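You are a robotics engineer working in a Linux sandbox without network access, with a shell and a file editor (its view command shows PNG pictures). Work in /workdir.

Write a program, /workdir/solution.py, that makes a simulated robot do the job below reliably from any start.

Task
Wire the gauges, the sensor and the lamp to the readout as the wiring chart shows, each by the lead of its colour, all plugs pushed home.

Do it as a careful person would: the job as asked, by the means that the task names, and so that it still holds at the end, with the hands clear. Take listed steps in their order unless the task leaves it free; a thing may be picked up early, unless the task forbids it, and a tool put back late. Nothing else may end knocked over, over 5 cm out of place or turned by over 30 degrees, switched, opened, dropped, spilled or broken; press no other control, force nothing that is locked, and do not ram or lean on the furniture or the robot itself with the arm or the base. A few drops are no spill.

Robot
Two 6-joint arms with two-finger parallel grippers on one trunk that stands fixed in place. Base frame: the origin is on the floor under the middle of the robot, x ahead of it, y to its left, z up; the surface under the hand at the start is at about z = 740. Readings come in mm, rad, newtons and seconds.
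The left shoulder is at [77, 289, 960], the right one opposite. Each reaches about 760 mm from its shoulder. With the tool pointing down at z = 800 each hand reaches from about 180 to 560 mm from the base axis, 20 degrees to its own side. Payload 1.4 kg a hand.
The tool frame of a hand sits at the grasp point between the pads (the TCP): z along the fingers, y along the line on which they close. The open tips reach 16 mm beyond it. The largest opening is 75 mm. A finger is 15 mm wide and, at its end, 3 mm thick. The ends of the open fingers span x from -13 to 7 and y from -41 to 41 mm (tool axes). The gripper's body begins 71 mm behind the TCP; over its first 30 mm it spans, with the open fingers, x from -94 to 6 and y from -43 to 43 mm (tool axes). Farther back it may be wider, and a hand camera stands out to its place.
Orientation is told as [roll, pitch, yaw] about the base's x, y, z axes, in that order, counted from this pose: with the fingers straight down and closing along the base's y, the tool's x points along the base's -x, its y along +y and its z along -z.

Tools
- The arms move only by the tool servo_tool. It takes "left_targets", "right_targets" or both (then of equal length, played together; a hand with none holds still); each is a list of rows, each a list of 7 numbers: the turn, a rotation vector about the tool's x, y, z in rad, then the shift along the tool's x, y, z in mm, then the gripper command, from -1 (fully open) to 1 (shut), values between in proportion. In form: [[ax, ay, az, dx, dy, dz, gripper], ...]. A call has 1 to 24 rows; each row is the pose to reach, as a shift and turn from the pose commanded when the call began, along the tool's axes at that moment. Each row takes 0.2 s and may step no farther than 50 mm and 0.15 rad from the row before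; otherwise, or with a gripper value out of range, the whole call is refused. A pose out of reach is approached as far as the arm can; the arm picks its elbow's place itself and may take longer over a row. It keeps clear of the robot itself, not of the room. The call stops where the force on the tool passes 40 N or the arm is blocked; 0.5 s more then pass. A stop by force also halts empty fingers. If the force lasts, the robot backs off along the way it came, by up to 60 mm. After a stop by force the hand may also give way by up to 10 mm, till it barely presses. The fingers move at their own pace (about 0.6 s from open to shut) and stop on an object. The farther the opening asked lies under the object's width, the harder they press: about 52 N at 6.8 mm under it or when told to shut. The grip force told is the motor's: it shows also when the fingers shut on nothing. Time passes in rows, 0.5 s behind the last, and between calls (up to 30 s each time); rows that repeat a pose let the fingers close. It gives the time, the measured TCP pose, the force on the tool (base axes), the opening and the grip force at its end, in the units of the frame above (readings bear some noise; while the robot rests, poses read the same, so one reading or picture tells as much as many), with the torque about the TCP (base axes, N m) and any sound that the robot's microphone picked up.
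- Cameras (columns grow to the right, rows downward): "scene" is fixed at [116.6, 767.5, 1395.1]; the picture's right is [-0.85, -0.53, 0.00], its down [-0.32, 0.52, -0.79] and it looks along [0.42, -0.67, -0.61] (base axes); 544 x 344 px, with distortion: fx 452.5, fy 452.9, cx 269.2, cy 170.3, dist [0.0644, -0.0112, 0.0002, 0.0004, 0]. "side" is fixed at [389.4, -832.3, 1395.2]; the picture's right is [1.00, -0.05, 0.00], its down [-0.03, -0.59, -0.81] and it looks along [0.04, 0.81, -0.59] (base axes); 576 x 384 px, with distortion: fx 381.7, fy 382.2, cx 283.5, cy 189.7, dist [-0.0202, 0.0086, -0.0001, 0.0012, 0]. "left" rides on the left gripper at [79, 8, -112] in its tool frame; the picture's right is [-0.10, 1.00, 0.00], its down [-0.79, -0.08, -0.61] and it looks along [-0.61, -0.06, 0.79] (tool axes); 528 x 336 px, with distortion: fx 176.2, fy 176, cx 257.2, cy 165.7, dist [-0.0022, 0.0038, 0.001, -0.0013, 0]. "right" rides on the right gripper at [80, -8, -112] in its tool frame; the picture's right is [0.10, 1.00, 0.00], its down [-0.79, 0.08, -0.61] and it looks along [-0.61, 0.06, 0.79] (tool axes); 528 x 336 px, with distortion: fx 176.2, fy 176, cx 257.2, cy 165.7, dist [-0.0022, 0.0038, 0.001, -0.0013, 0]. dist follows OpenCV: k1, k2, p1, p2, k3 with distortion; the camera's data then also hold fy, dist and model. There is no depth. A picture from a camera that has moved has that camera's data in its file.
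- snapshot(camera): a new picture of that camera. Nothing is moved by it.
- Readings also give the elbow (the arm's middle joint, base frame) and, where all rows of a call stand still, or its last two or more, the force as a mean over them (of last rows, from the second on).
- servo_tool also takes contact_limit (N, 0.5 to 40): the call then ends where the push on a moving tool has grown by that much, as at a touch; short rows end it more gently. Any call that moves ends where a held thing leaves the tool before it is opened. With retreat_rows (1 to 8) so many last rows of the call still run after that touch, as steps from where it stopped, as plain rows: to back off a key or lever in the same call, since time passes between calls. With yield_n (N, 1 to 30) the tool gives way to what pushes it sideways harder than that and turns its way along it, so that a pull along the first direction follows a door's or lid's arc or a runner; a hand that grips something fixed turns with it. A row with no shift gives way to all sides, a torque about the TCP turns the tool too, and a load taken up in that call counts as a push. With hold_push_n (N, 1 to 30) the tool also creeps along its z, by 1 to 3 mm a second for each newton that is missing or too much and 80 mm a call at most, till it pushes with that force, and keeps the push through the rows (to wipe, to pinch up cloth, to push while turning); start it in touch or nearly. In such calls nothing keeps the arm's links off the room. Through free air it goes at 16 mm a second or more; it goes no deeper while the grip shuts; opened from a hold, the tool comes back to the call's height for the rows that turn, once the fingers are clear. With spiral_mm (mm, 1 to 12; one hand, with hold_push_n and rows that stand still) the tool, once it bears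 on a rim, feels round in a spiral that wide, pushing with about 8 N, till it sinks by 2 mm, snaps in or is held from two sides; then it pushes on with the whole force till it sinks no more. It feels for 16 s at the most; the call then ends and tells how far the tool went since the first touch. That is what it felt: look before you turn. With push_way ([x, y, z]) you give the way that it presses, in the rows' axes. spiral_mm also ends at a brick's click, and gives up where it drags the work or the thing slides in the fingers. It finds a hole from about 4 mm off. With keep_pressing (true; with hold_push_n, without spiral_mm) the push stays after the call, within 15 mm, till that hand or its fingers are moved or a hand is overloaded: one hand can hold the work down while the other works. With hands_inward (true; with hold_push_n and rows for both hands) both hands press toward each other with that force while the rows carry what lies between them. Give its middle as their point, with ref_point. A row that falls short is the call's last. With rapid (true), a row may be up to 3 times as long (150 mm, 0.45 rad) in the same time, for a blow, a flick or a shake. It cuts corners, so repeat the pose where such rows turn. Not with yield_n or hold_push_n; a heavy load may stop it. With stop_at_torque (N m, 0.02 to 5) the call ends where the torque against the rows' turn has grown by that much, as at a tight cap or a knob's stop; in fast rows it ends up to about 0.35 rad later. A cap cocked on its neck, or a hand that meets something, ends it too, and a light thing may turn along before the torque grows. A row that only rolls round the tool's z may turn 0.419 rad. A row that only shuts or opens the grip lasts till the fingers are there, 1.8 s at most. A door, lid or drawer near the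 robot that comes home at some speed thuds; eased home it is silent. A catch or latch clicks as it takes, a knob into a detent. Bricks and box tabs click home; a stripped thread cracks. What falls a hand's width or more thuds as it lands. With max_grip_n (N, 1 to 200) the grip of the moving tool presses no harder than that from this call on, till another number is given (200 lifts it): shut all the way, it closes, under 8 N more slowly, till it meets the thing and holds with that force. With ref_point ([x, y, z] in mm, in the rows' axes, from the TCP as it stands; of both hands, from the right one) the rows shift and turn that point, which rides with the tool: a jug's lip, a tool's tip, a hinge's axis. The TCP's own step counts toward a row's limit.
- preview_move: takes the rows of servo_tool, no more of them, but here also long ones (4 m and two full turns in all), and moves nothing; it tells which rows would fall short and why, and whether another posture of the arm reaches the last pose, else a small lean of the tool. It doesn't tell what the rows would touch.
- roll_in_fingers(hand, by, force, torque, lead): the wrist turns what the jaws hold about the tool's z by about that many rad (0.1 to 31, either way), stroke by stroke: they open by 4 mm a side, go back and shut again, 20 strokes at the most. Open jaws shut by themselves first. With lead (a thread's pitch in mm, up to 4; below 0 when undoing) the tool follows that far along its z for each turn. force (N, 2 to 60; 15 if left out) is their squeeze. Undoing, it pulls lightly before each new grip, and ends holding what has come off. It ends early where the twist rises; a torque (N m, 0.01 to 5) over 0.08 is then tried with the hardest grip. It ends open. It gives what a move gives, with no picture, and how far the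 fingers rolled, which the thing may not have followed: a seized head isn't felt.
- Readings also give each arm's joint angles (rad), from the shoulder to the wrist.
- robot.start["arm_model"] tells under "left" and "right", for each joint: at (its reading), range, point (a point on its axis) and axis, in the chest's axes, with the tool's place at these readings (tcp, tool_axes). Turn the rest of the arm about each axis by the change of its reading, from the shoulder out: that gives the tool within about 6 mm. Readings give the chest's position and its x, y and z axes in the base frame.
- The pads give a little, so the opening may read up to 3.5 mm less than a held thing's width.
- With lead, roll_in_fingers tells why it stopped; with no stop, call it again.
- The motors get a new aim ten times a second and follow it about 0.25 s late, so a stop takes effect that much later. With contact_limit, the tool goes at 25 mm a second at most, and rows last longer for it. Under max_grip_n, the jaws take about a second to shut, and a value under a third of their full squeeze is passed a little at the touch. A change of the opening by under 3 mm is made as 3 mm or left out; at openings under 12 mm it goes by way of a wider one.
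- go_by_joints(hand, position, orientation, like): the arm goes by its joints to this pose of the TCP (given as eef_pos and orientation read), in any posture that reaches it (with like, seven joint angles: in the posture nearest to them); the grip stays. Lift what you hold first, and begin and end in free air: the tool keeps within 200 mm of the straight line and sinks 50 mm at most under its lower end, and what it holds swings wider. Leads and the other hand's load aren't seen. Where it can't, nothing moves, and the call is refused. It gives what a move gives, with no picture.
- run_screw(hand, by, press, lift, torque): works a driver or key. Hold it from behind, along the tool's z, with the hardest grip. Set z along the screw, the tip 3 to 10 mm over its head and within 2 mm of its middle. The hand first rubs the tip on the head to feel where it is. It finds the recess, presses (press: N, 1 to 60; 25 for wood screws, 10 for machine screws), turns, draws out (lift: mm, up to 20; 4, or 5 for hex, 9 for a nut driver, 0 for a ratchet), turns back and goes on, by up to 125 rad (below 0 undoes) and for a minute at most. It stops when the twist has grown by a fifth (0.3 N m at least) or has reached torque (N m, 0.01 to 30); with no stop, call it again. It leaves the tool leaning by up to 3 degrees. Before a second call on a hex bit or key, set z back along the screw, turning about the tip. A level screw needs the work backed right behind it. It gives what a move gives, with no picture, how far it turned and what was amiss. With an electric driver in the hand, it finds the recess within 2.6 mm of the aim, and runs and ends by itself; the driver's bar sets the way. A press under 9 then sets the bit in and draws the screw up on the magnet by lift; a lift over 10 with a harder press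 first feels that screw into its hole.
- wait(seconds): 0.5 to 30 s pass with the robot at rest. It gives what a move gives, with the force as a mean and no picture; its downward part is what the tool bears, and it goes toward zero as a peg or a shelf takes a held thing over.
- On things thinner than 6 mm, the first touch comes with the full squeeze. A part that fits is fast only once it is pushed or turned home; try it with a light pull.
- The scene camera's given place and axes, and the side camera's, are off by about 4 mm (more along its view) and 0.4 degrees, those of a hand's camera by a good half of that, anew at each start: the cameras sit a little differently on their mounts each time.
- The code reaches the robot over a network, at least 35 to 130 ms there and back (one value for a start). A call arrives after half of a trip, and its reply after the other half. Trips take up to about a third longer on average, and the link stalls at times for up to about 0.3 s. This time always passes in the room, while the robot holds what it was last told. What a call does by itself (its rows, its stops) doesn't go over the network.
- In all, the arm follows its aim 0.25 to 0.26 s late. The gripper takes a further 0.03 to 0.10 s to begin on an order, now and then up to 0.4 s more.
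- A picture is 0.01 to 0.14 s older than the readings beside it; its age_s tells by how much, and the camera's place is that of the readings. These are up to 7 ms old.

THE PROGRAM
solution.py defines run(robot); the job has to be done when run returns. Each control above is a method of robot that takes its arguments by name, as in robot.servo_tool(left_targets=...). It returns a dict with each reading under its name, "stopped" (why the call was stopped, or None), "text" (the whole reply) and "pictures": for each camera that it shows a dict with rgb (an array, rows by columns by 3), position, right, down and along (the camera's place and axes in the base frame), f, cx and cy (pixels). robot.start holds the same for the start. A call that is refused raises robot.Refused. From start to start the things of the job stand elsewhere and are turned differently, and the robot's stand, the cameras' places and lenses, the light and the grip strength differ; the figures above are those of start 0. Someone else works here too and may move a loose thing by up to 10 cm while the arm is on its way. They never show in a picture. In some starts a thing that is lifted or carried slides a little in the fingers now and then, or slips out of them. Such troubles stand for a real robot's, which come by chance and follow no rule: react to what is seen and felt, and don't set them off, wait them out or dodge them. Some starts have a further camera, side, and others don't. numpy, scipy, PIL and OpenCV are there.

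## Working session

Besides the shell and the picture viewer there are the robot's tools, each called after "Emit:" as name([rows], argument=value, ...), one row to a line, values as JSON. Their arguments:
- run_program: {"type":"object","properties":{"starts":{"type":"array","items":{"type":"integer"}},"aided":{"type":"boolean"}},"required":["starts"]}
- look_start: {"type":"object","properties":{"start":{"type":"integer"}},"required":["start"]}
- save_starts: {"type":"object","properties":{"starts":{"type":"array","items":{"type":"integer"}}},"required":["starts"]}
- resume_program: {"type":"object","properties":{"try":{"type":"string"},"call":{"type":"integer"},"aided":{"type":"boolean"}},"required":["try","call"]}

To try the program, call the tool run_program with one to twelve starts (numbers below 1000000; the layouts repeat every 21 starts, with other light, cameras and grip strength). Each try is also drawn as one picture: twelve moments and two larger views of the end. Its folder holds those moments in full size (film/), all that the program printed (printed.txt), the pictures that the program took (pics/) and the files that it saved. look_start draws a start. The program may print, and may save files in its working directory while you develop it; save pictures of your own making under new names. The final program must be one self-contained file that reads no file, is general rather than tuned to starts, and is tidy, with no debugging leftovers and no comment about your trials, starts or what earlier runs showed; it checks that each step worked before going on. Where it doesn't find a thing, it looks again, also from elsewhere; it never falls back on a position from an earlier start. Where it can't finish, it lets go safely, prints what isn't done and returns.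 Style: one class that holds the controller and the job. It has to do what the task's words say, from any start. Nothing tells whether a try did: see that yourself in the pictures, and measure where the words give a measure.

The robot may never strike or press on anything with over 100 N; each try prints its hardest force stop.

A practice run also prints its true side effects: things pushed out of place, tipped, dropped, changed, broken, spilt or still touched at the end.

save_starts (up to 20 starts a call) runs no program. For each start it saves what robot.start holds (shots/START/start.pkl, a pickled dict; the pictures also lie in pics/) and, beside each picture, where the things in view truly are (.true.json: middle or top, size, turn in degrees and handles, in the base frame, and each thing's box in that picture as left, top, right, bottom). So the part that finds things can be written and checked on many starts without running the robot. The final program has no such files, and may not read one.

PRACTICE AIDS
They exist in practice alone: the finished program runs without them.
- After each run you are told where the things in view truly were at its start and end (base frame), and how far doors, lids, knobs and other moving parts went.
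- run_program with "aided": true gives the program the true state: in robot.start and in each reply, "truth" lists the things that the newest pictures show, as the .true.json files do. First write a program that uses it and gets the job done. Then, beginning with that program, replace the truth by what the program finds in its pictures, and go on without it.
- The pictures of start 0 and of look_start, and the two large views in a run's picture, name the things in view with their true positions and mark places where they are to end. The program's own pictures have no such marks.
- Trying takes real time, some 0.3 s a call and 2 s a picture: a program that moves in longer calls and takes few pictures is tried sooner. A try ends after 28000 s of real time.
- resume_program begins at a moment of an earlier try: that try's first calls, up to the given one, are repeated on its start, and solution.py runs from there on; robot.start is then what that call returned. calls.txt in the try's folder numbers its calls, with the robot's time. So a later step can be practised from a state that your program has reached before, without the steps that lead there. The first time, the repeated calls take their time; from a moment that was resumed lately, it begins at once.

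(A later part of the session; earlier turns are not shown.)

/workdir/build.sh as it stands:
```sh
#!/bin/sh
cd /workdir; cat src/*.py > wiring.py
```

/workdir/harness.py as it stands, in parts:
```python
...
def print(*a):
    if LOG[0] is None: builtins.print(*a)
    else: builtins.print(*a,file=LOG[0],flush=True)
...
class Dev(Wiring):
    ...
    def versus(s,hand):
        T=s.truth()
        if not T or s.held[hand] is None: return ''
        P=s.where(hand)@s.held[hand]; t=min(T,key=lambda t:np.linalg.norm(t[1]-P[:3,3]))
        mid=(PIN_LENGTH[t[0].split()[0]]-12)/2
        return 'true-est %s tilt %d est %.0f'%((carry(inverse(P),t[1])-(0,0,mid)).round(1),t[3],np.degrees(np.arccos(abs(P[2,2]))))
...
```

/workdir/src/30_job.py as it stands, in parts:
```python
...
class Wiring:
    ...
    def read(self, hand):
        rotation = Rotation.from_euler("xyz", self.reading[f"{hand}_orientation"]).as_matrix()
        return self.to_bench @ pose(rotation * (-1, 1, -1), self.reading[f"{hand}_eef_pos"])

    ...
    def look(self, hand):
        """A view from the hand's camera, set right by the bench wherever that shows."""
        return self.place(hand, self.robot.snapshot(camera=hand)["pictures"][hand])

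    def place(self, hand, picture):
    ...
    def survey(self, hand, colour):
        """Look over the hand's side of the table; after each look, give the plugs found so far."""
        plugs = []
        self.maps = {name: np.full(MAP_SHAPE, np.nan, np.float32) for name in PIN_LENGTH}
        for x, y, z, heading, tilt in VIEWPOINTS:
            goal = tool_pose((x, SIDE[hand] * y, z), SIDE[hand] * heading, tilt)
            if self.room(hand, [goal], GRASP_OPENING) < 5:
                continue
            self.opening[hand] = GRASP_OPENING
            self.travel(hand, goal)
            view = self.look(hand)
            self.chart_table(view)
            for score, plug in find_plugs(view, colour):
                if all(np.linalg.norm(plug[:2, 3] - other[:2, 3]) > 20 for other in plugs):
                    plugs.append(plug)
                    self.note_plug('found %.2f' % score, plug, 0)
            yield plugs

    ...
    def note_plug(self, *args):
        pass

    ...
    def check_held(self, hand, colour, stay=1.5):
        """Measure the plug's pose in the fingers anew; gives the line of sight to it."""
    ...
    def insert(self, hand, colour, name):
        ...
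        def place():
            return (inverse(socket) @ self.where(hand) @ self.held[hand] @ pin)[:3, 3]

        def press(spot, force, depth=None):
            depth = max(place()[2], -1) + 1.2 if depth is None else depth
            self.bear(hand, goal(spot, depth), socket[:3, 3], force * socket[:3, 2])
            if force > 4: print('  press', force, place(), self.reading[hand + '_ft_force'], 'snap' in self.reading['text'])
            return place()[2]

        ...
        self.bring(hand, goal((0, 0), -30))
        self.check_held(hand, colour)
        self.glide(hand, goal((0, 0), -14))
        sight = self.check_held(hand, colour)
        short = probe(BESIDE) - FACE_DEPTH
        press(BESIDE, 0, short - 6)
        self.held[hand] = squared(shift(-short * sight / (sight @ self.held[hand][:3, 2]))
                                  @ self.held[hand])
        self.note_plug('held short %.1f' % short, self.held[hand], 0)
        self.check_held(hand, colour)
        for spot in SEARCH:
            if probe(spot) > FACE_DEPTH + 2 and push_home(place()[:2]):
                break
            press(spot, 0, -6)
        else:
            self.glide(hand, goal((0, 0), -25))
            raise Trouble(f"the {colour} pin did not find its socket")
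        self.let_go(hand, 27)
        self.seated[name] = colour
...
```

```bash
cd /workdir && python - <<'E'
p='src/30_job.py'; s=open(p).read()
s=s.replace('''        self.note_plug('held short %.1f' % short, self.held[hand], 0)
        self.check_held(hand, colour)
''','''        self.look(hand)
        self.note_plug('held short %.1f ' % short + self.versus(hand), self.held[hand], 0)
''')
s=s.replace("if force > 4: print('  press', force, place(), self.reading[hand + '_ft_force'], 'snap' in self.reading['text'])","if force > 4: print('  press', force, place(), self.reading[hand + '_ft_force'], 'snap' in self.reading['text'])")
open(p,'w').write(s)
E
sh build.sh; cat > lg.py <<'E'
import sys,glob,re
for run in sys.argv[1:]:
  for f in sorted(glob.glob(f'/workdir/runs/{run}*/log.txt')):
    print('==',f.split('/')[-2]); out=[]
    for l in open(f):
        l=l.rstrip().replace('[0. 0.] share 0.00','').replace('pitch 0.0 roll 0.0 share 0.00','').replace(' share 0.00','')
        l=re.sub(r' \(the readings are from after.*','',l); l=re.sub(r'\s+',' ',l).strip()
        if l.startswith(('look','pivot','down','cable','pinched')): continue
        if l.startswith('table'):
            if out and out[-1].startswith('table'): out.pop()
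        m=re.match(r'press (\d+) \[ ?(\S+) (\S+) (\S+) ?\] .* (True|False)',l)
        if m:
            t=(f' | ({float(m[2]):.0f},{float(m[3]):.0f}) ' if m[1]=='6' else ' ')+f'{float(m[4]):.1f}'+('!' if m[5]=='True' else '')
            if out and out[-1].startswith('press'): out[-1]+=t
            else: out.append('press'+t)
            continue
        out.append(l)
    print('\n'.join(out))
E
```

```text
(no output)
```

Emit:
run_program(starts=[0,2], aided=true)

```text
start 0: the program ran to its end; ended at 1949 s after 1678 calls; force stops 2, the hardest at 40 N; side effects: none; picture: runs/025_start0/film.png
truly, at the start (base frame, mm): yellow lead middle [444.0, 311.0, 743.0]; yellow plug middle [428.0, 198.0, 748.0], turned 58.0 degrees; yellow plug middle [358.0, 237.0, 748.0], turned 76.0 degrees; red lead middle [514.0, 450.0, 743.0]; red plug middle [587.0, 363.0, 748.0], turned 105.0 degrees; red plug middle [512.0, 336.0, 748.0], turned 125.0 degrees; blue lead middle [457.0, -418.0, 744.0]; blue plug middle [495.0, -312.0, 748.0], turned 138.0 degrees; blue plug middle [417.0, -312.0, 748.0], turned -90.0 degrees; black lead middle [597.0, -425.0, 743.0]; black plug middle [624.0, -317.0, 748.0], turned 95.0 degrees; black plug middle [545.0, -327.0, 748.0], turned 89.0 degrees; orange lead middle [420.0, -273.0, 743.0]; orange plug middle [489.0, -186.0, 748.0], turned 74.0 degrees; orange plug middle [413.0, -162.0, 748.0], turned 79.0 degrees
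truly, at the end (base frame, mm): yellow lead middle [391.0, 261.0, 752.0]; yellow plug middle [480.0, 245.0, 748.0], turned 44.0 degrees; yellow plug middle [501.0, 235.0, 774.0], turned 33.0 degrees; red lead middle [323.0, 110.0, 756.0]; red plug middle [231.0, 119.0, 629.0], turned 78.0 degrees; red plug middle [502.0, 100.0, 775.0], turned 90.0 degrees; blue lead middle [425.0, 38.0, 817.0]; blue plug middle [502.0, -25.0, 774.0], turned -7.0 degrees; blue plug middle [382.0, 111.0, 800.0], turned -52.0 degrees; black lead middle [388.0, -75.0, 779.0]; black plug middle [423.0, -74.0, 778.0], turned 144.0 degrees; black plug middle [498.0, -119.0, 774.0], turned 88.0 degrees; orange lead middle [397.0, -96.0, 795.0]; orange plug middle [383.0, -49.0, 800.0], turned 88.0 degrees; orange plug middle [499.0, -204.0, 774.0], turned -40.0 degrees

start 2: the program ran to its end; ended at 1528 s after 1184 calls; force stops 1, the hardest at 40 N; side effects: none; picture: runs/025_start2/film.png
truly, at the start (base frame, mm): yellow lead middle [360.0, 190.0, 743.0]; yellow plug middle [402.0, 85.0, 748.0], turned 88.0 degrees; yellow plug middle [322.0, 83.0, 748.0], turned 106.0 degrees; red lead middle [560.0, 359.0, 743.0]; red plug middle [559.0, 246.0, 748.0], turned 64.0 degrees; red plug middle [485.0, 275.0, 748.0], turned 84.0 degrees; blue lead middle [417.0, -540.0, 743.0]; blue plug middle [437.0, -428.0, 748.0], turned 85.0 degrees; blue plug middle [358.0, -442.0, 748.0], turned 105.0 degrees; black lead middle [534.0, -554.0, 743.0]; black plug middle [618.0, -481.0, 748.0], turned 60.0 degrees; black plug middle [548.0, -444.0, 748.0], turned 54.0 degrees; orange lead middle [453.0, -364.0, 744.0]; orange plug middle [414.0, -268.0, 748.0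], turned 175.0 degrees; orange plug middle [350.0, -317.0, 748.0], turned 125.0 degrees
truly, at the end (base frame, mm): yellow lead middle [387.0, 150.0, 750.0]; yellow plug middle [502.0, 85.0, 774.0], turned 116.0 degrees; yellow plug middle [312.0, 59.0, 748.0], turned -143.0 degrees; red lead middle [419.0, 21.0, 754.0]; red plug middle [365.0, 24.0, 748.0], turned 49.0 degrees; red plug middle [501.0, -49.0, 774.0], turned -4.0 degrees; blue lead middle [378.0, -129.0, 782.0]; blue plug middle [393.0, -172.0, 788.0], turned -12.0 degrees; blue plug middle [502.0, -175.0, 774.0], turned 50.0 degrees; black lead middle [373.0, -286.0, 752.0]; black plug middle [395.0, -278.0, 751.0], turned -174.0 degrees; black plug middle [500.0, -270.0, 774.0], turned 20.0 degrees; orange lead middle [390.0, -347.0, 756.0]; orange plug middle [499.0, -355.0, 772.0], turned 7.0 degrees; orange plug middle [464.0, -347.0, 779.0], turned -36.0 degrees
```

```bash
cd /workdir; python lg.py 025 | head -230
```

```text
== 025_start0
found 0.55 [156.81 308.84 8. ] heading -75.0
found 1.00 [233.33 334.39 8. ] heading -75.0
option False pick (15, 0)
table [3.43 3.32 3.32 3.36 1.5 ] roll -1 [160.88 306.37 6.95] heading -71.0 pitch -0.1 roll 0.0
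held w 15.0 [-4.29 -0.65 14.98] alpha -74.9 [-0.07 -0.96]
rest [140. 380. 8.] heading -44.7
found 0.80 [135.38 381.26 8. ] heading -75.0
found 0.54 [118.57 418.43 8. ] heading 135.0
option True pick (40, 0)
table [1.11 0.57 0.61 0.46 0.71] roll 0 [148.09 354.45 9.04] heading -44.4 pitch -2.3 roll 0.0
Trying again: the fingers missed the red plug.
found 0.83 [121.72 384.79 8. ] heading -45.0
option False pick (15, 0)
table [2.07 2.39 2.93 2.89 2.36] roll 5 [116.78 378.72 22.16] heading -46.5 pitch -1.0 roll 0.0
held w 15.2 [-4.26 0.97 12.95] alpha -73.9 [ 0.07 -0.42]
rest [140. 380. 8.] heading -44.7
found 0.85 [125.24 377.95 8. ] heading -87.0
found 0.84 [147.74 386.82 8. ] heading -51.0
option True pick (40, 0)
table [1.11 2.46 2.64 2.64 2.07] roll 12 [145.03 375.11 20.35] heading -42.8 pitch -1.1 roll 0.0
held w 15.2 [ 0.37 0.93 10.64] alpha -48.2 [-0.02 0.39]
MARK micrometer_held call 64 t 91.9
held clear 1.9 w 15.1 true-est [ -3.4 0.5 -15.2] tilt 89 est 88 [-0.68 0. 9.96] alpha -49.5
held clear 2.5 w 15.1 true-est [ -3.7 -0.3 -15.3] tilt 87 est 90 [-1.03 0. 9.73] alpha -49.5
press | (-0,10) 17.3
held short 15.3 true-est [ 0.9 -0.2 0.4] tilt 87 est 89 [ 7.73 0. -3.55] alpha -49.5
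press | (1,0) 2.1 | (3,1) 2.8 | (-3,3) 6.5 9.1 10.0 10.9 11.6 12.5 13.0
STOP 108 stopped in row 1 (left hand): the force on the tool passed its limit at 40 N
press 6.7 | (3,3) 2.3 | (-4,-1) 2.7 | (-3,3) 8.4 9.5 9.9 10.7 11.7 12.2 12.8 14.2 14.3
STOP 143 stopped in row 1 (left hand): the arm was blocked (hand on something outside); the commanded pose is now the measured one
press 6.3 | (1,-2) 2.4 | (6,0) 2.4 | (-7,-0) 2.5 | (4,2) 2.4 | (-4,-2) 2.7 | (-4,4) 2.9 | (6,-2) 2.3 | (-2,6) 2.6 | (1,-5) 2.6
Trying again: the red pin did not find its socket.
rest [140. 380. 8.] heading 0.3
STOP 218 stopped in row 3 (left hand): the force on the tool passed its limit at 40 N
found 1.00 [ 15.43 389.55 8. ] heading 3.0
option False pick (15, 0)
table [3.89 3.68 3.64 3.68 3.54] roll -1 [ 16.07 390.09 7.43] heading 9.1 pitch 1.8 roll 0.0
held w 15.2 [-5.26 -0.04 13.18] alpha -76.9 [-0.12 0.35]
rest [ 40. 380. 8.] heading 4.6
found 1.00 [ 37.4 377.93 8. ] heading -3.0
option True pick (40, 0)
table [3.89 2.43 3.5 3.61 2.11] roll -1 [ 39.22 378.81 7.44] heading 1.4 pitch 0.6 roll 0.0
held w 15.0 [-2.07 0.05 14.07] alpha -50.7 [-0.02 0.2 ]
MARK micrometer_held call 249 t 269.0
held clear 2.8 w 15.0 true-est [-0.4 0.1 -3.4] tilt 91 est 89 [-1.89 0. 14.18] alpha -51.4
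held clear 2.9 w 15.0 true-est [-0.8 -0.2 -2.6] tilt 89 est 89 [-1.89 0. 14.18] alpha -52.0
press | (-0,9) 5.7
held short 3.7 true-est [ 0.8 -1.2 1.1] tilt 89 est 90 [ 0.24 0. 10.87] alpha -52.0
press | (0,1) 2.0 | (3,1) 2.6 | (-2,3) 5.7 7.8 12.4 16.5 18.9!
MARK micrometer_done call 299 t 313.1
Trying again: no red plug is found within reach.
Trying again: no red plug is found within reach.
Trying again: no red plug is found within reach.
Trying again: no red plug is found within reach.
Trying again: no red plug is found within reach.
Trying again: no red plug is found within reach.
Trying again: no red plug is found within reach.
Trying again: no red plug is found within reach.
Trying again: no red plug is found within reach.
Trying again: no red plug is found within reach.
found 1.00 [ 65.16 -343.56 8. ] heading 90.0
found 1.00 [ 141.84 -341.91 8. ] heading 93.0
option True pick (40, 0)
table [4.07 3.86 3.79 3.57 2.89] roll 1 [ 142.44 -340.5 7.92] heading 90.9 pitch 0.6 roll 0.0
held w 15.1 [-2.56 -0.33 13.86] alpha -50.4 [-0.24 -0.12]
MARK ring gauge_held call 426 t 559.6
held clear 2.9 w 15.1 true-est [-0.3 -0.1 -2.7] tilt 89 est 89 [-2.39 0. 13.98] alpha -51.0
held clear 3.7 w 15.1 true-est [ 0. -0.6 -2.3] tilt 89 est 89 [-2.39 0. 13.98] alpha -51.7
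press | (0,8) 4.6
held short 2.6 true-est [ 0.6 -0.5 -0.2] tilt 88 est 89 [-0.86 0. 11.66] alpha -51.7
press | (-2,-3) 7.6 11.0 12.4 13.7 14.8 15.8 17.4 18.3 19.1
STOP 456 stopped in row 1 (right hand): the arm was blocked; the commanded pose is now the measured one
press 11.2 | (2,-1) 3.2 | (-1,-3) 6.4 10.5 13.5 15.4 20.0!
MARK ring gauge_done call 483 t 614.5
found 1.00 [ 29.07 -207.77 8. ] heading -48.0
option True pick (40, 0)
table [0.82 0.54 0.64 0.79 0.79] roll -1 [ 33.15 -215.7 8.58] heading -56.1 pitch 0.9 roll 0.0
Trying again: there is no room round the blue plug.
found 1.00 [ 28.85 -207.6 8. ] heading -48.0
option False pick (15, 0)
table [1.79 2.14 1.96 2.61 2.54] roll 31 [ 28.43 -209.52 12.69] heading -50.3 pitch -0.7 roll 0.0
held w 20.4 [-3.71 -0.15 11.68] alpha -74.2 [ 0.11 -0.2 ]
rest [ -0. -200. 8.] heading -19.6
found 1.00 [ 3.35 -202.1 8. ] heading -51.0
option True pick (40, 0)
table [3.11 2.64 2.89 3.5 3.46] roll 15 [ 4.2 -205.53 10.46] heading -51.6 pitch 0.8 roll 0.0
held w 15.1 [-2.59 1.24 14.4 ] alpha -50.9 [0.33 0.1 ]
MARK 1_held call 517 t 667.6
held [4.78 0. 9.69] alpha -8.6
held clear 4.6 w 14.8 true-est [-0.5 -0. 3.6] tilt 37 est 38 [ 7.08 0. 11.12] alpha -11.3
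MARK 1_up call 532 t 686.4
held clear 3.4 w 14.8 true-est [-0.2 -1.5 2.8] tilt 1 est 1 [ 7.26 0. 11.23] alpha -12.0
held clear 2.9 w 14.8 true-est [-0.7 -1.3 2.7] tilt 1 est 1 [ 7.79 0. 11.55] alpha -11.3
press | (-0,8) 0.8
held short -1.1 true-est [-1.4 -0.9 0.9] tilt 1 est 1 [ 7.17 0. 12.6 ] alpha -11.3
press | (-2,-0) 10.4 12.1 12.9 14.1 16.2 18.5 20.5!
MARK 1_done call 566 t 721.0
found 1.00 [ 76.16 168.23 8. ] heading -126.0
found 1.00 [ 3.88 205.12 8. ] heading -117.0
option False pick (15, 0)
table [3.79 3.57 3.64 3.54 1.64] roll 1 [ 4.91 205.81 7.73] heading -116.4 pitch 0.4 roll 0.0
held w 15.1 [-3.97 0.06 11.89] alpha -75.1 [-0.15 -0.55]
rest [ 0. 200. 8.] heading -102.0
found 1.00 [ 73.64 167.23 8. ] heading -111.0
found 1.00 [ -2.17 199.43 8. ] heading -108.0
option False pick (15, 0)
table [3.82 2.93 3.39 3.57 1.57] roll 0 [ -1.52 199.47 7.8 ] heading -103.6
held w 15.1 [-4.99 1.33 12.5 ] alpha -75.1 [-0.2 -1.17]
rest [ 0. 200. 8.] heading -87.0
found 1.00 [ 71.57 165.86 8. ] heading -99.0
found 1.00 [ -4.34 196.72 8. ] heading -93.0
option True pick (40, 0)
table [3.46 3.11 3.29 3.32 2.64] roll -1 [ -4.54 195.58 8.5 ] heading -91.7 pitch 1.1 roll 0.0
held w 15.1 [-2.86 -1.01 14.38] alpha -50.8 [ 0.15 -0.18]
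MARK height gauge_held call 613 t 794.0
held clear 1.5 w 15.1 true-est [ 0.5 -1. -1.5] tilt 90 est 89 [-2.33 0. 14.72] alpha -52.2
held clear 4.4 w 15.1 true-est [ 0.4 -0.1 -1.3] tilt 89 est 90 [-2.86 0. 14.38] alpha -52.2
press | (-0,10) 3.2
held short 1.2 true-est [ 0.5 -0.7 -0. ] tilt 88 est 89 [-2.19 0. 13.35] alpha -52.2
press | (-1,3) 10.5 11.7 12.8 13.3 14.7 18.6!
MARK height gauge_done call 648 t 827.1
found 0.91 [128.28 215.85 8. ] heading 153.0
Trying again: no yellow plug is found within reach.
found 0.89 [127.64 215.48 8. ] heading 153.0
Trying again: no yellow plug is found within reach.
found 0.86 [129.05 214.55 8. ] heading 153.0
Trying again: no yellow plug is found within reach.
found 0.90 [127.51 216.12 8. ] heading 153.0
Trying again: no yellow plug is found within reach.
found 0.92 [128.32 215.76 8. ] heading 153.0
Trying again: no yellow plug is found within reach.
found 0.88 [129.51 214.12 8. ] heading 153.0
Trying again: no yellow plug is found within reach.
found 0.89 [128.23 215.8 8. ] heading 153.0
Trying again: no yellow plug is found within reach.
found 0.90 [127.84 216.2 8. ] heading 153.0
Trying again: no yellow plug is found within reach.
found 0.87 [128.84 214.69 8. ] heading 153.0
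Trying again: no yellow plug is found within reach.
found 0.88 [126.87 216.63 8. ] heading 153.0
Trying again: no yellow plug is found within reach.
found 0.93 [ 191.1 -357.67 8. ] heading 99.0
found 0.58 [ 271.23 -353.81 8. ] heading -60.0
found 0.45 [290.11 589.83 8. ] heading -93.0
option False pick (15, 0)
table [3.89 3.68 3.68 3.68 2.82] roll 1 [ 192.25 -354.91 8.04] heading 97.1 pitch 0.5 roll 0.0
held w 15.1 [-5.38 -0.95 12.97] alpha -75.2 [-0.32 0.34]
rest [ 140. -380. 8.] heading 84.4
found 0.92 [ 136.13 -377.16 8. ] heading 96.0
found 0.69 [ 252.96 -365.2 8. ] heading -126.0
option False pick (-15, 0)
Trying again: the black plug is not where it was.
found 0.93 [ 137.83 -377.74 8. ] heading 96.0
found 0.66 [ 254.18 -359.03 8. ] heading -87.0
option False pinch (20, 180)
rest [ 140. -380. 8.] heading -95.6
found 0.92 [ 140.15 -383.24 8. ] heading 81.0
found 0.91 [ 208.95 -392.98 8. ] heading 93.0
found 0.53 [ 272.28 -350.73 8. ] heading -42.0
option True pick (40, 0)
table [3.86 3.61 3.61 3.61 1.36] roll 2 [ 140.02 -380.61 8.6 ] heading 84.8 pitch 1.1 roll 0.0
held w 15.1 [-1.73 0.71 15.48] alpha -51.1 [ 0.18 -0.4 ]
MARK sensor_held call 731 t 965.2
held clear 3.0 w 15.1 true-est [-0.8 -0.7 -2.9] tilt 89 est 89 [-2.43 0. 15.03] alpha -50.5
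held clear 3.1 w 15.1 true-est [-1.8 -0.6 -2.7] tilt 90 est 82 [-2.25 0. 15.14] alpha -58.5
press | (-1,8) 5.3
held short 3.3 true-est [-0.6 0.5 1.7] tilt 82 est 90 [-0.27 0. 12.12] alpha -58.5
press | (-2,-1) 2.6 | (3,-1) 2.2 | (-4,-3) 4.8 5.9 6.8 7.5 9.2 10.2 11.4 12.2 6.1 | (0,3) 1.6 | (-3,-2) 4.5 6.3 7.7 8.9 10.1 11.2 13.6 16.4!
MARK sensor_done call 814 t 1041.8
found 0.76 [ 69.26 -377.47 8. ] heading -63.0
found 0.53 [ 268.65 -350.85 8. ] heading -42.0
option False pick (15, 0)
table [3.71 3.46 3.46 3.46 3.43] roll -0 [ 69.14 -377.11 7.63] heading -64.0 pitch -1.6 roll 0.0
held w 15.2 [-4.98 1.06 13.17] alpha -73.6 [ 0.41 -0.76]
rest [ 120. -400. 8.] heading -53.6
found 0.90 [ 110.8 -378.8 8. ] heading -54.0
found 0.51 [ 248.24 -339.81 8. ] heading -45.0
option True pick (30, 0)
Trying again: the black plug is not where it was.
found 0.91 [ 113.52 -377.11 8. ] heading -54.0
found 0.51 [ 249.59 -343.45 8. ] heading -42.0
found 0.48 [ 156.58 -123.39 8. ] heading -129.0
option True pick (40, 0)
Trying again: the black plug is not where it was.
found 0.92 [ 111.7 -379.51 8. ] heading -54.0
found 0.51 [ 268.74 -353.86 8. ] heading -42.0
found 0.46 [ 155.46 -124.12 8. ] heading -135.0
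option False pinch (20, 0)
rest [ 140. -380. 8.] heading -50.6
found 0.94 [ 138.73 -353.28 8. ] heading -42.0
found 0.52 [ 269.92 -351.68 8. ] heading -45.0
option True pick (40, 0)
table [3.96 3.71 3.71 3.68 3.11] roll 1 [ 141.33 -354.99 8.21] heading -41.7 pitch 0.5 roll 0.0
held w 15.1 [-2.28 0.34 15.74] alpha -50.7 [ 0.1 -0.38]
MARK TRIG_held call 871 t 1127.9
held [ 5.69 0. 10.76] alpha -10.0
held clear 6.7 w 14.8 true-est [-1. -0.4 2.2] tilt 35 est 37 [ 5.69 0. 10.76] alpha -10.0
MARK TRIG_up call 886 t 1148.1
held clear 5.1 w 14.8 true-est [-0.3 0. 2.1] tilt 2 est 1 [ 6.23 0. 11.09] alpha -9.3
held clear 4.5 w 14.8 true-est [-1.7 0.4 0.9] tilt 1 est 10 [ 7.47 0. 11.85] alpha 0.7
press | (1,8) 2.5
held short 0.5 true-est [-1.2 -0.1 1.4] tilt 8 est 0 [ 7.75 0. 11.37] alpha 0.7
press | (-1,0) 2.3 | (1,-0) 1.5 | (-2,-0) 2.4 | (1,1) 2.1 | (-4,-3) 2.1 | (-1,1) 2.5 | (-1,-2) 1.9 | (6,-0) 4.2 5.0 5.8 6.8 7.6 8.0 | (-5,-2) 1.9 | (3,2) 2.1 | (-5,-3) 1.8 | (-4,1) 2.5 | (3,-2) 2.1 | (-0,4) 2.1 | (-0,-5) 2.2
Trying again: the black pin did not find its socket.
rest [ 100. -160. 24.46] heading -5.5 pitch -45.7 roll 0.0
found 0.94 [ 94.87 -158.91 8. ] heading 72.0
found 0.52 [ 263.62 -345.8 8. ] heading -45.0
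found 0.51 [ 155.93 -124.15 8. ] heading -135.0
found 0.49 [ 5.73 -121.22 8. ] heading -171.0
option False pick (40, 0)
table [1.79 2.79 1.93 3.71 3.61] roll 40 [ 93.25 -160.15 13.52] heading 70.4 pitch -9.9 roll 0.0
Trying again: the fingers missed the black plug.
found 0.95 [ 94.8 -158.63 8. ] heading 72.0
found 0.52 [ 264.28 -347.86 8. ] heading -42.0
found 0.50 [ 155.71 -123.63 8. ] heading -135.0
found 0.47 [ 455.46 -238.75 8. ] heading 156.0
option False pinch (20, 0)
rest [ 100. -160. 8.] heading 39.5
found 0.96 [ 111.47 -160.05 8. ] heading 45.0
found 0.52 [ 262.62 -344.62 8. ] heading -42.0
found 0.51 [ 155.86 -126.36 8. ] heading 27.0
found 0.51 [288.96 594.84 8. ] heading -93.0
option True pick (40, 0)
table [2.11 2.04 1.71 2.82 2.86] roll 26 [ 110.97 -159.72 11.99] heading 47.5 pitch -6.7 roll 0.0
held w 20.0 [ 4.07 3.2 15.09] alpha -42.1 [0.52 0.4 ]
MARK TRIG_held call 1061 t 1332.3
held [9.08 0. 9.01] alpha -12.7
held clear 4.8 w 14.7 true-est [0.9 0.6 3.3] tilt 49 est 57 [10.69 0. 9.97] alpha -28.0
MARK TRIG_up call 1076 t 1348.8Traceback (most recent call last):
  File "/workdir/lg.py", line 18, in <module>
    print('\n'.join(out))
    ~~~~~^^^^^^^^^^^^^^^^
BrokenPipeError: [Errno 32] Broken pipe
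Exception ignored on flushing sys.stdout:
BrokenPipeError: [Errno 32] Broken pipe
```

```bash
cd /workdir && python lg.py 025 | tail -n +231 | grep -v '^found 0.[45]' | uniq | awk '{ if ($0 ~ /no .* plug is found/) { if (seen[$4]++ > 0) next } print }' | head -190; ls -l --time-style=full-iso runs/025_start*/start.pkl runs/025_start*/log.txt
```

```text
held clear 4.0 w 14.7 true-est [ 2.2 -1. 2.4] tilt 7 est 1 [11.77 0. 10.6 ] alpha -28.0
held clear 4.8 w 14.7 true-est [ 1.1 -0.8 2.8] tilt 8 est 0 [11.41 0. 10.39] alpha -28.7
press | (-0,9) 0.8
held short -1.1 true-est [ 1. -0.7 2. ] tilt 8 est 0 [10.84 0. 11.39] alpha -28.7
press | (-1,-0) 2.5 | (3,-0) 2.1 | (-3,-0) 2.4 | (0,3) 1.7 | (-3,-2) 2.1 | (-3,3) 2.4 | (-0,-2) 2.4 | (5,0) 2.4 | (-6,1) 5.0 6.2 7.5 8.0 9.0 10.3 10.8 11.8 13.1 15.7 | (3,4) 4.1 5.3 6.0 6.5 6.9 | (-6,-2) 4.4 5.0 5.7 6.6 6.9 | (-7,0) 6.8 7.9 8.3 9.4 9.9 10.4 10.9 12.3 14.4 17.0 | (3,-2) 6.1 7.2 8.0 8.7 9.1 9.8 10.4 11.7 15.8
STOP 1231 stopped in row 1 (right hand): the held thing left the tool; the commanded pose is now the measured one
press 10.5 | (-3,4) 15.8 16.5 17.1 17.4 17.9 18.4 19.5 20.6 22.2 25.6 | (-4,-5) 15.0 15.8 16.7 17.1 17.6 18.4 19.4 20.4 21.8 24.7
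Trying again: the black pin did not find its socket.
option False pinch (45, 25)
Trying again: the fingers missed the black lead.
Trying again: no black plug is found within reach.
found 1.00 [ 30.26 -173.97 8. ] heading 84.0
option True pick (40, 0)
table [3.57 3.29 3.25 3.29 2.46] roll 0 [ 30.02 -175.33 8.22] heading 87.7 pitch 0.6 roll 0.0
held w 15.1 [-3.22 0.02 15.39] alpha -50.4 [0.13 0.13]
MARK lamp_held call 1306 t 1573.9
held clear 0.1 w 15.1 true-est [ 0.2 -0.1 -0.6] tilt 90 est 90 [-3.05 0. 15.5 ] alpha -50.4
held clear 5.1 w 15.1 true-est [ 0.6 0.1 -0.9] tilt 89 est 89 [-3.74 0. 15.04] alpha -51.0
press | (-0,9) 2.9
held short 0.9 true-est [ 1.3 -1. -1. ] tilt 88 est 90 [-3.2 0. 14.23] alpha -51.0
press | (-2,-2) 5.9 7.1 8.5 10.1 14.4!
MARK lamp_done call 1337 t 1604.0
found 0.78 [ 121.75 -235.56 8. ] heading 45.0
option False pinch (20, 0)
rest [ 80. -220. 8.] heading 32.6
found 0.96 [ 93.5 -195.74 8. ] heading 51.0
option True pick (40, 0)
table [2.25 2.93 2.96 1.68 2.79] roll -2 [ 92.48 -196.13 11.77] heading 52.7 pitch -12.2 roll 0.0
held w 15.1 [-1.82 -0.24 13.31] alpha -37.4 [0.46 0.41]
MARK OUT_held call 1367 t 1643.8
held [ 3.11 0. 10.32] alpha -7.7
held clear 1.1 w 15.0 true-est [-0.7 -0. 0.5] tilt 37 est 34 [2.59 0. 9.99] alpha -6.4
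MARK OUT_up call 1381 t 1658.4
held clear 3.6 w 15.0 true-est [ 0.7 -0.3 -0.1] tilt 4 est 2 [ 2.76 0. 10.1 ] alpha -8.4
held clear 3.3 w 15.0 true-est [ 0.6 0.2 -0.3] tilt 2 est 0 [ 2.76 0. 10.1 ] alpha -8.4
press | (0,9) 3.0
held short 0.9 true-est [-0.7 0.2 0.7] tilt 2 est 0 [3.33 0. 9.23] alpha -8.4
press | (-1,-0) 5.7 6.4 7.0 7.5 8.2 8.8 9.3 | (3,-0) 1.6 | (-2,-1) 4.9 6.5 7.2 7.9 8.5 9.0 9.6 10.8 12.3 14.5 | (-0,3) 1.9 | (-4,-3) 1.6 | (-3,3) 1.9 | (0,-3) 1.9 | (4,-0) 1.8 | (-8,0) 2.1 | (4,3) 1.0 | (-5,-4) 1.9 | (-6,3) 1.5 | (4,-2) 2.2 | (-1,5) 1.8 | (-1,-6) 1.9
Trying again: the orange pin did not find its socket.
rest [ -0. -180. 20.89] heading -1.5 pitch -36.6 roll 0.0
found 0.97 [ 45.13 -185.66 8. ] heading 123.0
option False pick (15, 0)
table [3.07 3.39 3.46 2.57 2.18] roll -1 [ 44.51 -189.92 12.66] heading 114.7 pitch -18.2 roll 0.0
held w 15.1 [-6.04 -0.21 12.21] alpha -56.8 [0.01 0.02]
rest [ 40. -180. 8.] heading 100.5
found 0.97 [ 43.7 -177.4 8. ] heading 117.0
option True pick (40, 0)
table [1.75 3.14 3.18 1.86 1.82] roll -1 [ 43.09 -182.65 12.3 ] heading 111.4 pitch -20.1 roll 0.0
held w 15.1 [-2.37 -0.35 13.9 ] alpha -30.2 [-0.32 0.56]
MARK OUT_held call 1559 t 1836.5
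held [ 1.58 0. 12.18] alpha -9.0
held clear 4.0 w 15.0 true-est [-1.1 0.4 1.2] tilt 35 est 35 [ 1.4 0. 12.07] alpha -7.7
MARK OUT_up call 1573 t 1851.4
held clear 3.8 w 15.0 true-est [-0.1 0.4 1. ] tilt 1 est 1 [ 1.58 0. 12.18] alpha -8.3
held clear 4.2 w 15.0 true-est [0.7 0.2 1.1] tilt 0 est 0 [ 2.1 0. 12.52] alpha -8.3
press | (-1,9) 1.8
held short -0.2 true-est [-1.1 0.1 0.8] tilt 0 est 0 [ 1.96 0. 12.75] alpha -8.3
press | (-1,-1) 4.0 | (2,-1) 2.2 | (-2,-1) 4.6 6.9 8.1 8.8 10.5 11.5 12.5 13.3 14.1 16.7 | (-1,1) 6.2 7.7 9.2 10.8 11.6 12.7 13.5 14.3 16.3 18.7 | (-2,-1) 4.5 6.2 8.1 8.9 10.5 11.5 12.0 13.1 14.3 16.3 | (-1,0) 6.7 8.1 9.1 9.8 11.1 13.2!
MARK OUT_done call 1677 t 1943.5
== 025_start2
found 1.00 [204.76 366.66 8. ] heading -114.0
found 1.00 [131.21 396.62 8. ] heading -114.0
option False pick (15, 0)
table [3.96 3.5 3.71 3.71 3.25] roll -1 [133.82 395.25 7.45] heading -111.4 pitch 0.3 roll 0.0
held w 15.1 [-4.86 -0.21 13.15] alpha -75.4 [ 0.19 -0.2 ]
rest [140. 400. 8.] heading -62.9
found 1.00 [137.63 401.14 8. ] heading -66.0
found 1.00 [179.45 400.61 8. ] heading -78.0
option True pick (40, 0)
table [3.79 3.46 3.54 3.54 2.07] roll -3 [141.11 398.07 6.6 ] heading -61.2 pitch 0.4 roll 0.0
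held w 15.1 [-2.61 1.01 16.08] alpha -50.4 [-0.02 -0.45]
MARK micrometer_held call 33 t 50.4
held clear 2.5 w 15.1 true-est [-0.4 -2. 1.2] tilt 90 est 89 [-2.43 0. 16.19] alpha -51.1
held clear 3.6 w 15.1 true-est [-0.6 -2.4 1.7] tilt 89 est 89 [-2.78 0. 15.97] alpha -50.4
press | (-1,9) 4.2
held short 2.2 true-est [ 0.3 -2.6 4.5] tilt 90 est 90 [-1.51 0. 13.99] alpha -50.4
press | (-1,2) 6.8 10.8 13.4 14.6 19.0!
MARK micrometer_done call 65 t 82.3
found 1.00 [ 68.34 288.89 8. ] heading 45.0
option False pick (15, 0)
table [3.54 3.18 3.36 3.29 3.14] roll -1 [ 68.53 290.56 7.81] heading 48.8 pitch -0.6 roll 0.0
held w 15.1 [-4.5 -0.71 17.5 ] alpha -74.5 [-0.39 0.55]
rest [100. 280. 8.] heading 24.9
found 1.00 [ 99.57 276.54 8. ] heading 39.0
option True pick (40, 0)
table [4.04 3.54 3.79 3.79 1.82] roll -0 [101.19 277.95 9.14] heading 40.1 pitch -4.7 roll 0.0
held w 15.1 [-1.87 -0.42 14.3 ] alpha -45.3 [0.02 0.05]
MARK 3_held call 94 t 119.0
held [5.64 0. 8.48] alpha 0.6
held clear 3.5 w 15.0 true-est [-1.5 3.7 1.3] tilt 25 est 25 [4.93 0. 8.04] alpha 1.2
MARK 3_up call 108 t 136.0
Trying again: the left hand finds no free way.
rest [100. 200. 24.67] heading -74.8 pitch -46.2 roll 0.0
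found 0.99 [103.06 195.92 8. ] heading -60.0
option False pick (15, 0)
table [3.32 3.43 3.5 3.25 3.39] roll -8 [100.23 198.84 11.84] heading -56.8 pitch -5.4 roll 0.0
held w 15.1 [-2.68 -0.4 9.24] alpha -69.5 [ 0.09 -2.32]
rest [ 20. 180. 8.] heading -53.1
found 0.99 [ 37.25 176.94 8. ] heading -42.0
option False pick (15, 0)
table [3.14 3.57 3.57 2.75 3.5 ] roll -13 [ 35.99 179.57 10.5 ] heading -45.9 pitch -4.2 roll 0.0
held w 15.1 [-5.2 -0.08 12.4 ] alpha -71.0 [ 0.14 -0.16]
rest [100. 160. 8.] heading -34.0
found 0.97 [ 96.28 154.87 8. ] heading -45.0
option False pick (15, 0)
table [3.61 3.5 3.32 3.32 1.39] roll 1 [ 95.58 156.89 8.3 ] heading -46.6 pitch -1.0 roll 0.0
held w 15.1 [-4.55 -0.6 12.5 ] alpha -73.7 [-0.23 -0.05]
rest [ 20. 180. 8.] heading -68.1
found 0.97 [ 32.57 172.29 8. ] heading -45.0
option False pick (15, 0)
table [3.07 3.54 2.96 2.86 3.57] roll 80 [ 31.46 174.79 11. ] heading -46.9 pitch -6.5 roll 0.0
held w 15.1 [-5.32 0.7 11.73] alpha -68.6 [ 0.21 -0.47]
rest [ 80. 140. 8.] heading -82.4
found 0.95 [ 83.54 137.92 8. ] heading -81.0
option True pick (40, 0)
table [3.96 3.61 3.75 3.75 3.36] roll -3 [ 81.96 138.69 9.17] heading -79.7 pitch -2.6 roll 0.0
held w 15.1 [-1.35 0.68 13.95] alpha -47.3 [-0.48 -1.29]
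MARK 3_held call 193 t 252.2
held [5.59 0. 8.18] alpha -3.2
held clear 3.7 w 15.0 true-est [-1.7 2.9 2.8] tilt 27 est 26 [4.71 0. 7.64] alpha 0.2
MARK 3_up call 207 t 266.5
Trying again: the left hand finds no free way.
rest [ 20. 180. 24.28] heading -83.1 pitch -45.2 roll 0.0
found 1.00 [ 45.97 169.5 8. ] heading -48.0
option False pick (15, 0)
table [3.61 3.5 3.46 3.39 1.5 ] roll -1 [ 46.08 171.27 8.68] heading -48.7
held w 15.1 [-5.59 0.16 13.3 ] alpha -75.2 [-0.06 -0.16]
rest [ 80. 140. 8.] heading -97.4
found 0.98 [ 83.71 130.9 8. ] heading -87.0
option True pick (40, 0)
table [2.96 3.71 2.68 2.64 3.36] roll -12 [ 82.78 133.8 9.69] heading -88.3 pitch -1.3 roll 0.0
held w 15.1 [-0.75 0.15 15.56] alpha -48.7 [-0.14 -0.09]
MARK 3_held call 241 t 317.2
held [7.04 0. 9.11] alpha -5.5
held clear 3.4 w 14.8 true-est [-2.5 3.6 4.7] tilt 27 est 28 [6.86 0. 9. ] alpha -2.2
MARK 3_up call 255 t 332.4
Trying again: the left hand finds no free way.
rest [ 20. 180. 23.4] heading -83.1 pitch -42.8 roll 0.0
found 1.00 [ 47.25 167.68 8. ] heading -51.0
option False pick (15, 0)
table [3.54 3.36 3.39 3.36 2.93] roll -1 [ 46.69 169.44 8.64] heading -47.9
held w 15.1 [-5.06 0.04 12.26] alpha -75.1 [ 0.06 -0.06]
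rest [ 80. 140. 8.] heading -97.4
found 1.00 [ 6.66 -322.8 8. ] heading 99.0
found 1.00 [ 84.66 -308.8 8. ] heading 99.0
option False pick (-15, 0)
table [3.64 3.43 3.43 3.5 3.21] roll -0 [ 6.59 -322.83 8.29] heading 99.6 pitch 0.4 roll 0.0
held w 15.1 [-7.3 -0.56 11.45] alpha -106.0 [-0.49 -0.38]
rest [ 20. -320. 8.] heading 50.2
found 1.00 [ 84.72 -308.85 8. ] heading 99.0
found 1.00 [ 20.53 -316.21 8. ] heading 84.0
option False pick (15, 0)
table [4.11 3.86 3.86 3.82 1.29] roll -0 [ 21.62 -315.71 7.52] heading 82.5 pitch 0.4 roll 0.0
held w 15.1 [-4.46 -1.12 14.66] alpha -75.4 [-0.3 0.19]
rest [ 20. -320. 8.] heading 65.2
found 1.00 [ 82.26 -307.02 8. ] heading 81.0
found 1.00 [ 17.48 -319.24 8. ] heading 69.0
option True pick (40, 0)
table [3.89 3.64 3.61 3.61 1.5 ] roll 0 [ 19.06 -317.15 8.41] heading 68.1 pitch 1.4 roll 0.0
held w 15.1 [-1.05 0.85 16.15] alpha -50.9 [-0.08 0.73]
MARK ring gauge_held call 325 t 435.0
held clear 2.8 w 15.1 true-est [-0.1 -2.2 1.3] tilt 88 est 89 [-1.75 0. 15.7 ] alpha -50.3
held clear 2.9 w 15.1 true-est [-0.5 -1.5 0.5] tilt 89 est 90 [-1.75 0. 15.7 ] alpha -50.3
press | (0,8) 4.3
held short 2.3 true-est [ 0.6 -1.6 2.6] tilt 89 est 90 [-0.42 0. 13.64] alpha -50.3
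press | (-2,-2) 10.1 12.1 13.7 16.8 19.6!
MARK ring gauge_done call 360 t 468.7
found 0.97 [ 71.69 -292.18 8. ] heading -57.0
option True pick (40, 0)
table [3.14 2.36 3.61 3.61 3.57] roll 12 [ 72.65 -295.83 9.63] heading -55.9 pitch -3.6 roll 0.0
held w 15.1 [-1.89 0.46 15.04] alpha -46.2 [-0.12 -0.18]
MARK 1_held call 372 t 485.8
held [6.16 0. 9.01] alpha -0.4
held clear 3.0 w 15.0 true-est [ 3.8 -3. -4. ] tilt 29 est 28 [1.03 0. 5.82] alpha -2.4
MARK 1_up call 387 t 504.2
held clear 3.7 w 15.0 true-est [-0.5 -2.3 -2. ] tilt 1 est 0 [0.85 0. 5.71] alpha -2.4
held clear 3.6 w 15.0 true-est [-1.1 -1.8 -2.8] tilt 1 est 1 [0.85 0. 5.71] alpha -1.7
press | (-1,9) 4.5
held short 2.5 true-est [-2.6 -1.7 -0.5] tilt 2 est 0 [2.5 0. 3.29] alpha -1.7
press | (-3,-0) 2.5 | (0,0) 8.9 10.9 12.0 12.8 13.3 15.4 16.2 17.8!
MARK 1_done call 429 t 544.3
found 1.00 [-30.33 202.38 8. ] heading -87.0
found 1.00 [ 56.51 213. 8. ] heading -87.0
option True pick (40, 0)
table [3.43 3.18 3.07 3.18 2.39] roll -3 [ 57.32 210.71 8.19] heading -83.8 pitch -1.4 roll 0.0
held w 15.1 [-1.85 1.09 14.59] alpha -48.7 [-0.01 -0.4 ]
MARK height gauge_held call 443 t 567.9
held clear 3.9 w 15.1 true-est [-0.1 -1.2 -0.3] tilt 92 est 88 [-0.97 0. 15.15] alpha -50.7
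held clear 3.9 w 15.1 true-est [-0.6 -1.6 0.3] tilt 90 est 89 [-0.97 0. 15.15] alpha -51.4
press | (-1,9) 5.7
-rw-r--r-- 1 agent agent   69854 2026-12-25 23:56:55.430022142 +0000 runs/025_start0/log.txt
-rw-r--r-- 1 agent agent 2297133 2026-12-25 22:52:37.760698374 +0000 runs/025_start0/start.pkl
-rw-r--r-- 1 agent agent   66910 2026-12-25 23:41:46.669132511 +0000 runs/025_start2/log.txt
-rw-r--r-- 1 agent agent 2297143 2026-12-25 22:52:38.246430403 +0000 runs/025_start2/start.pkl
```

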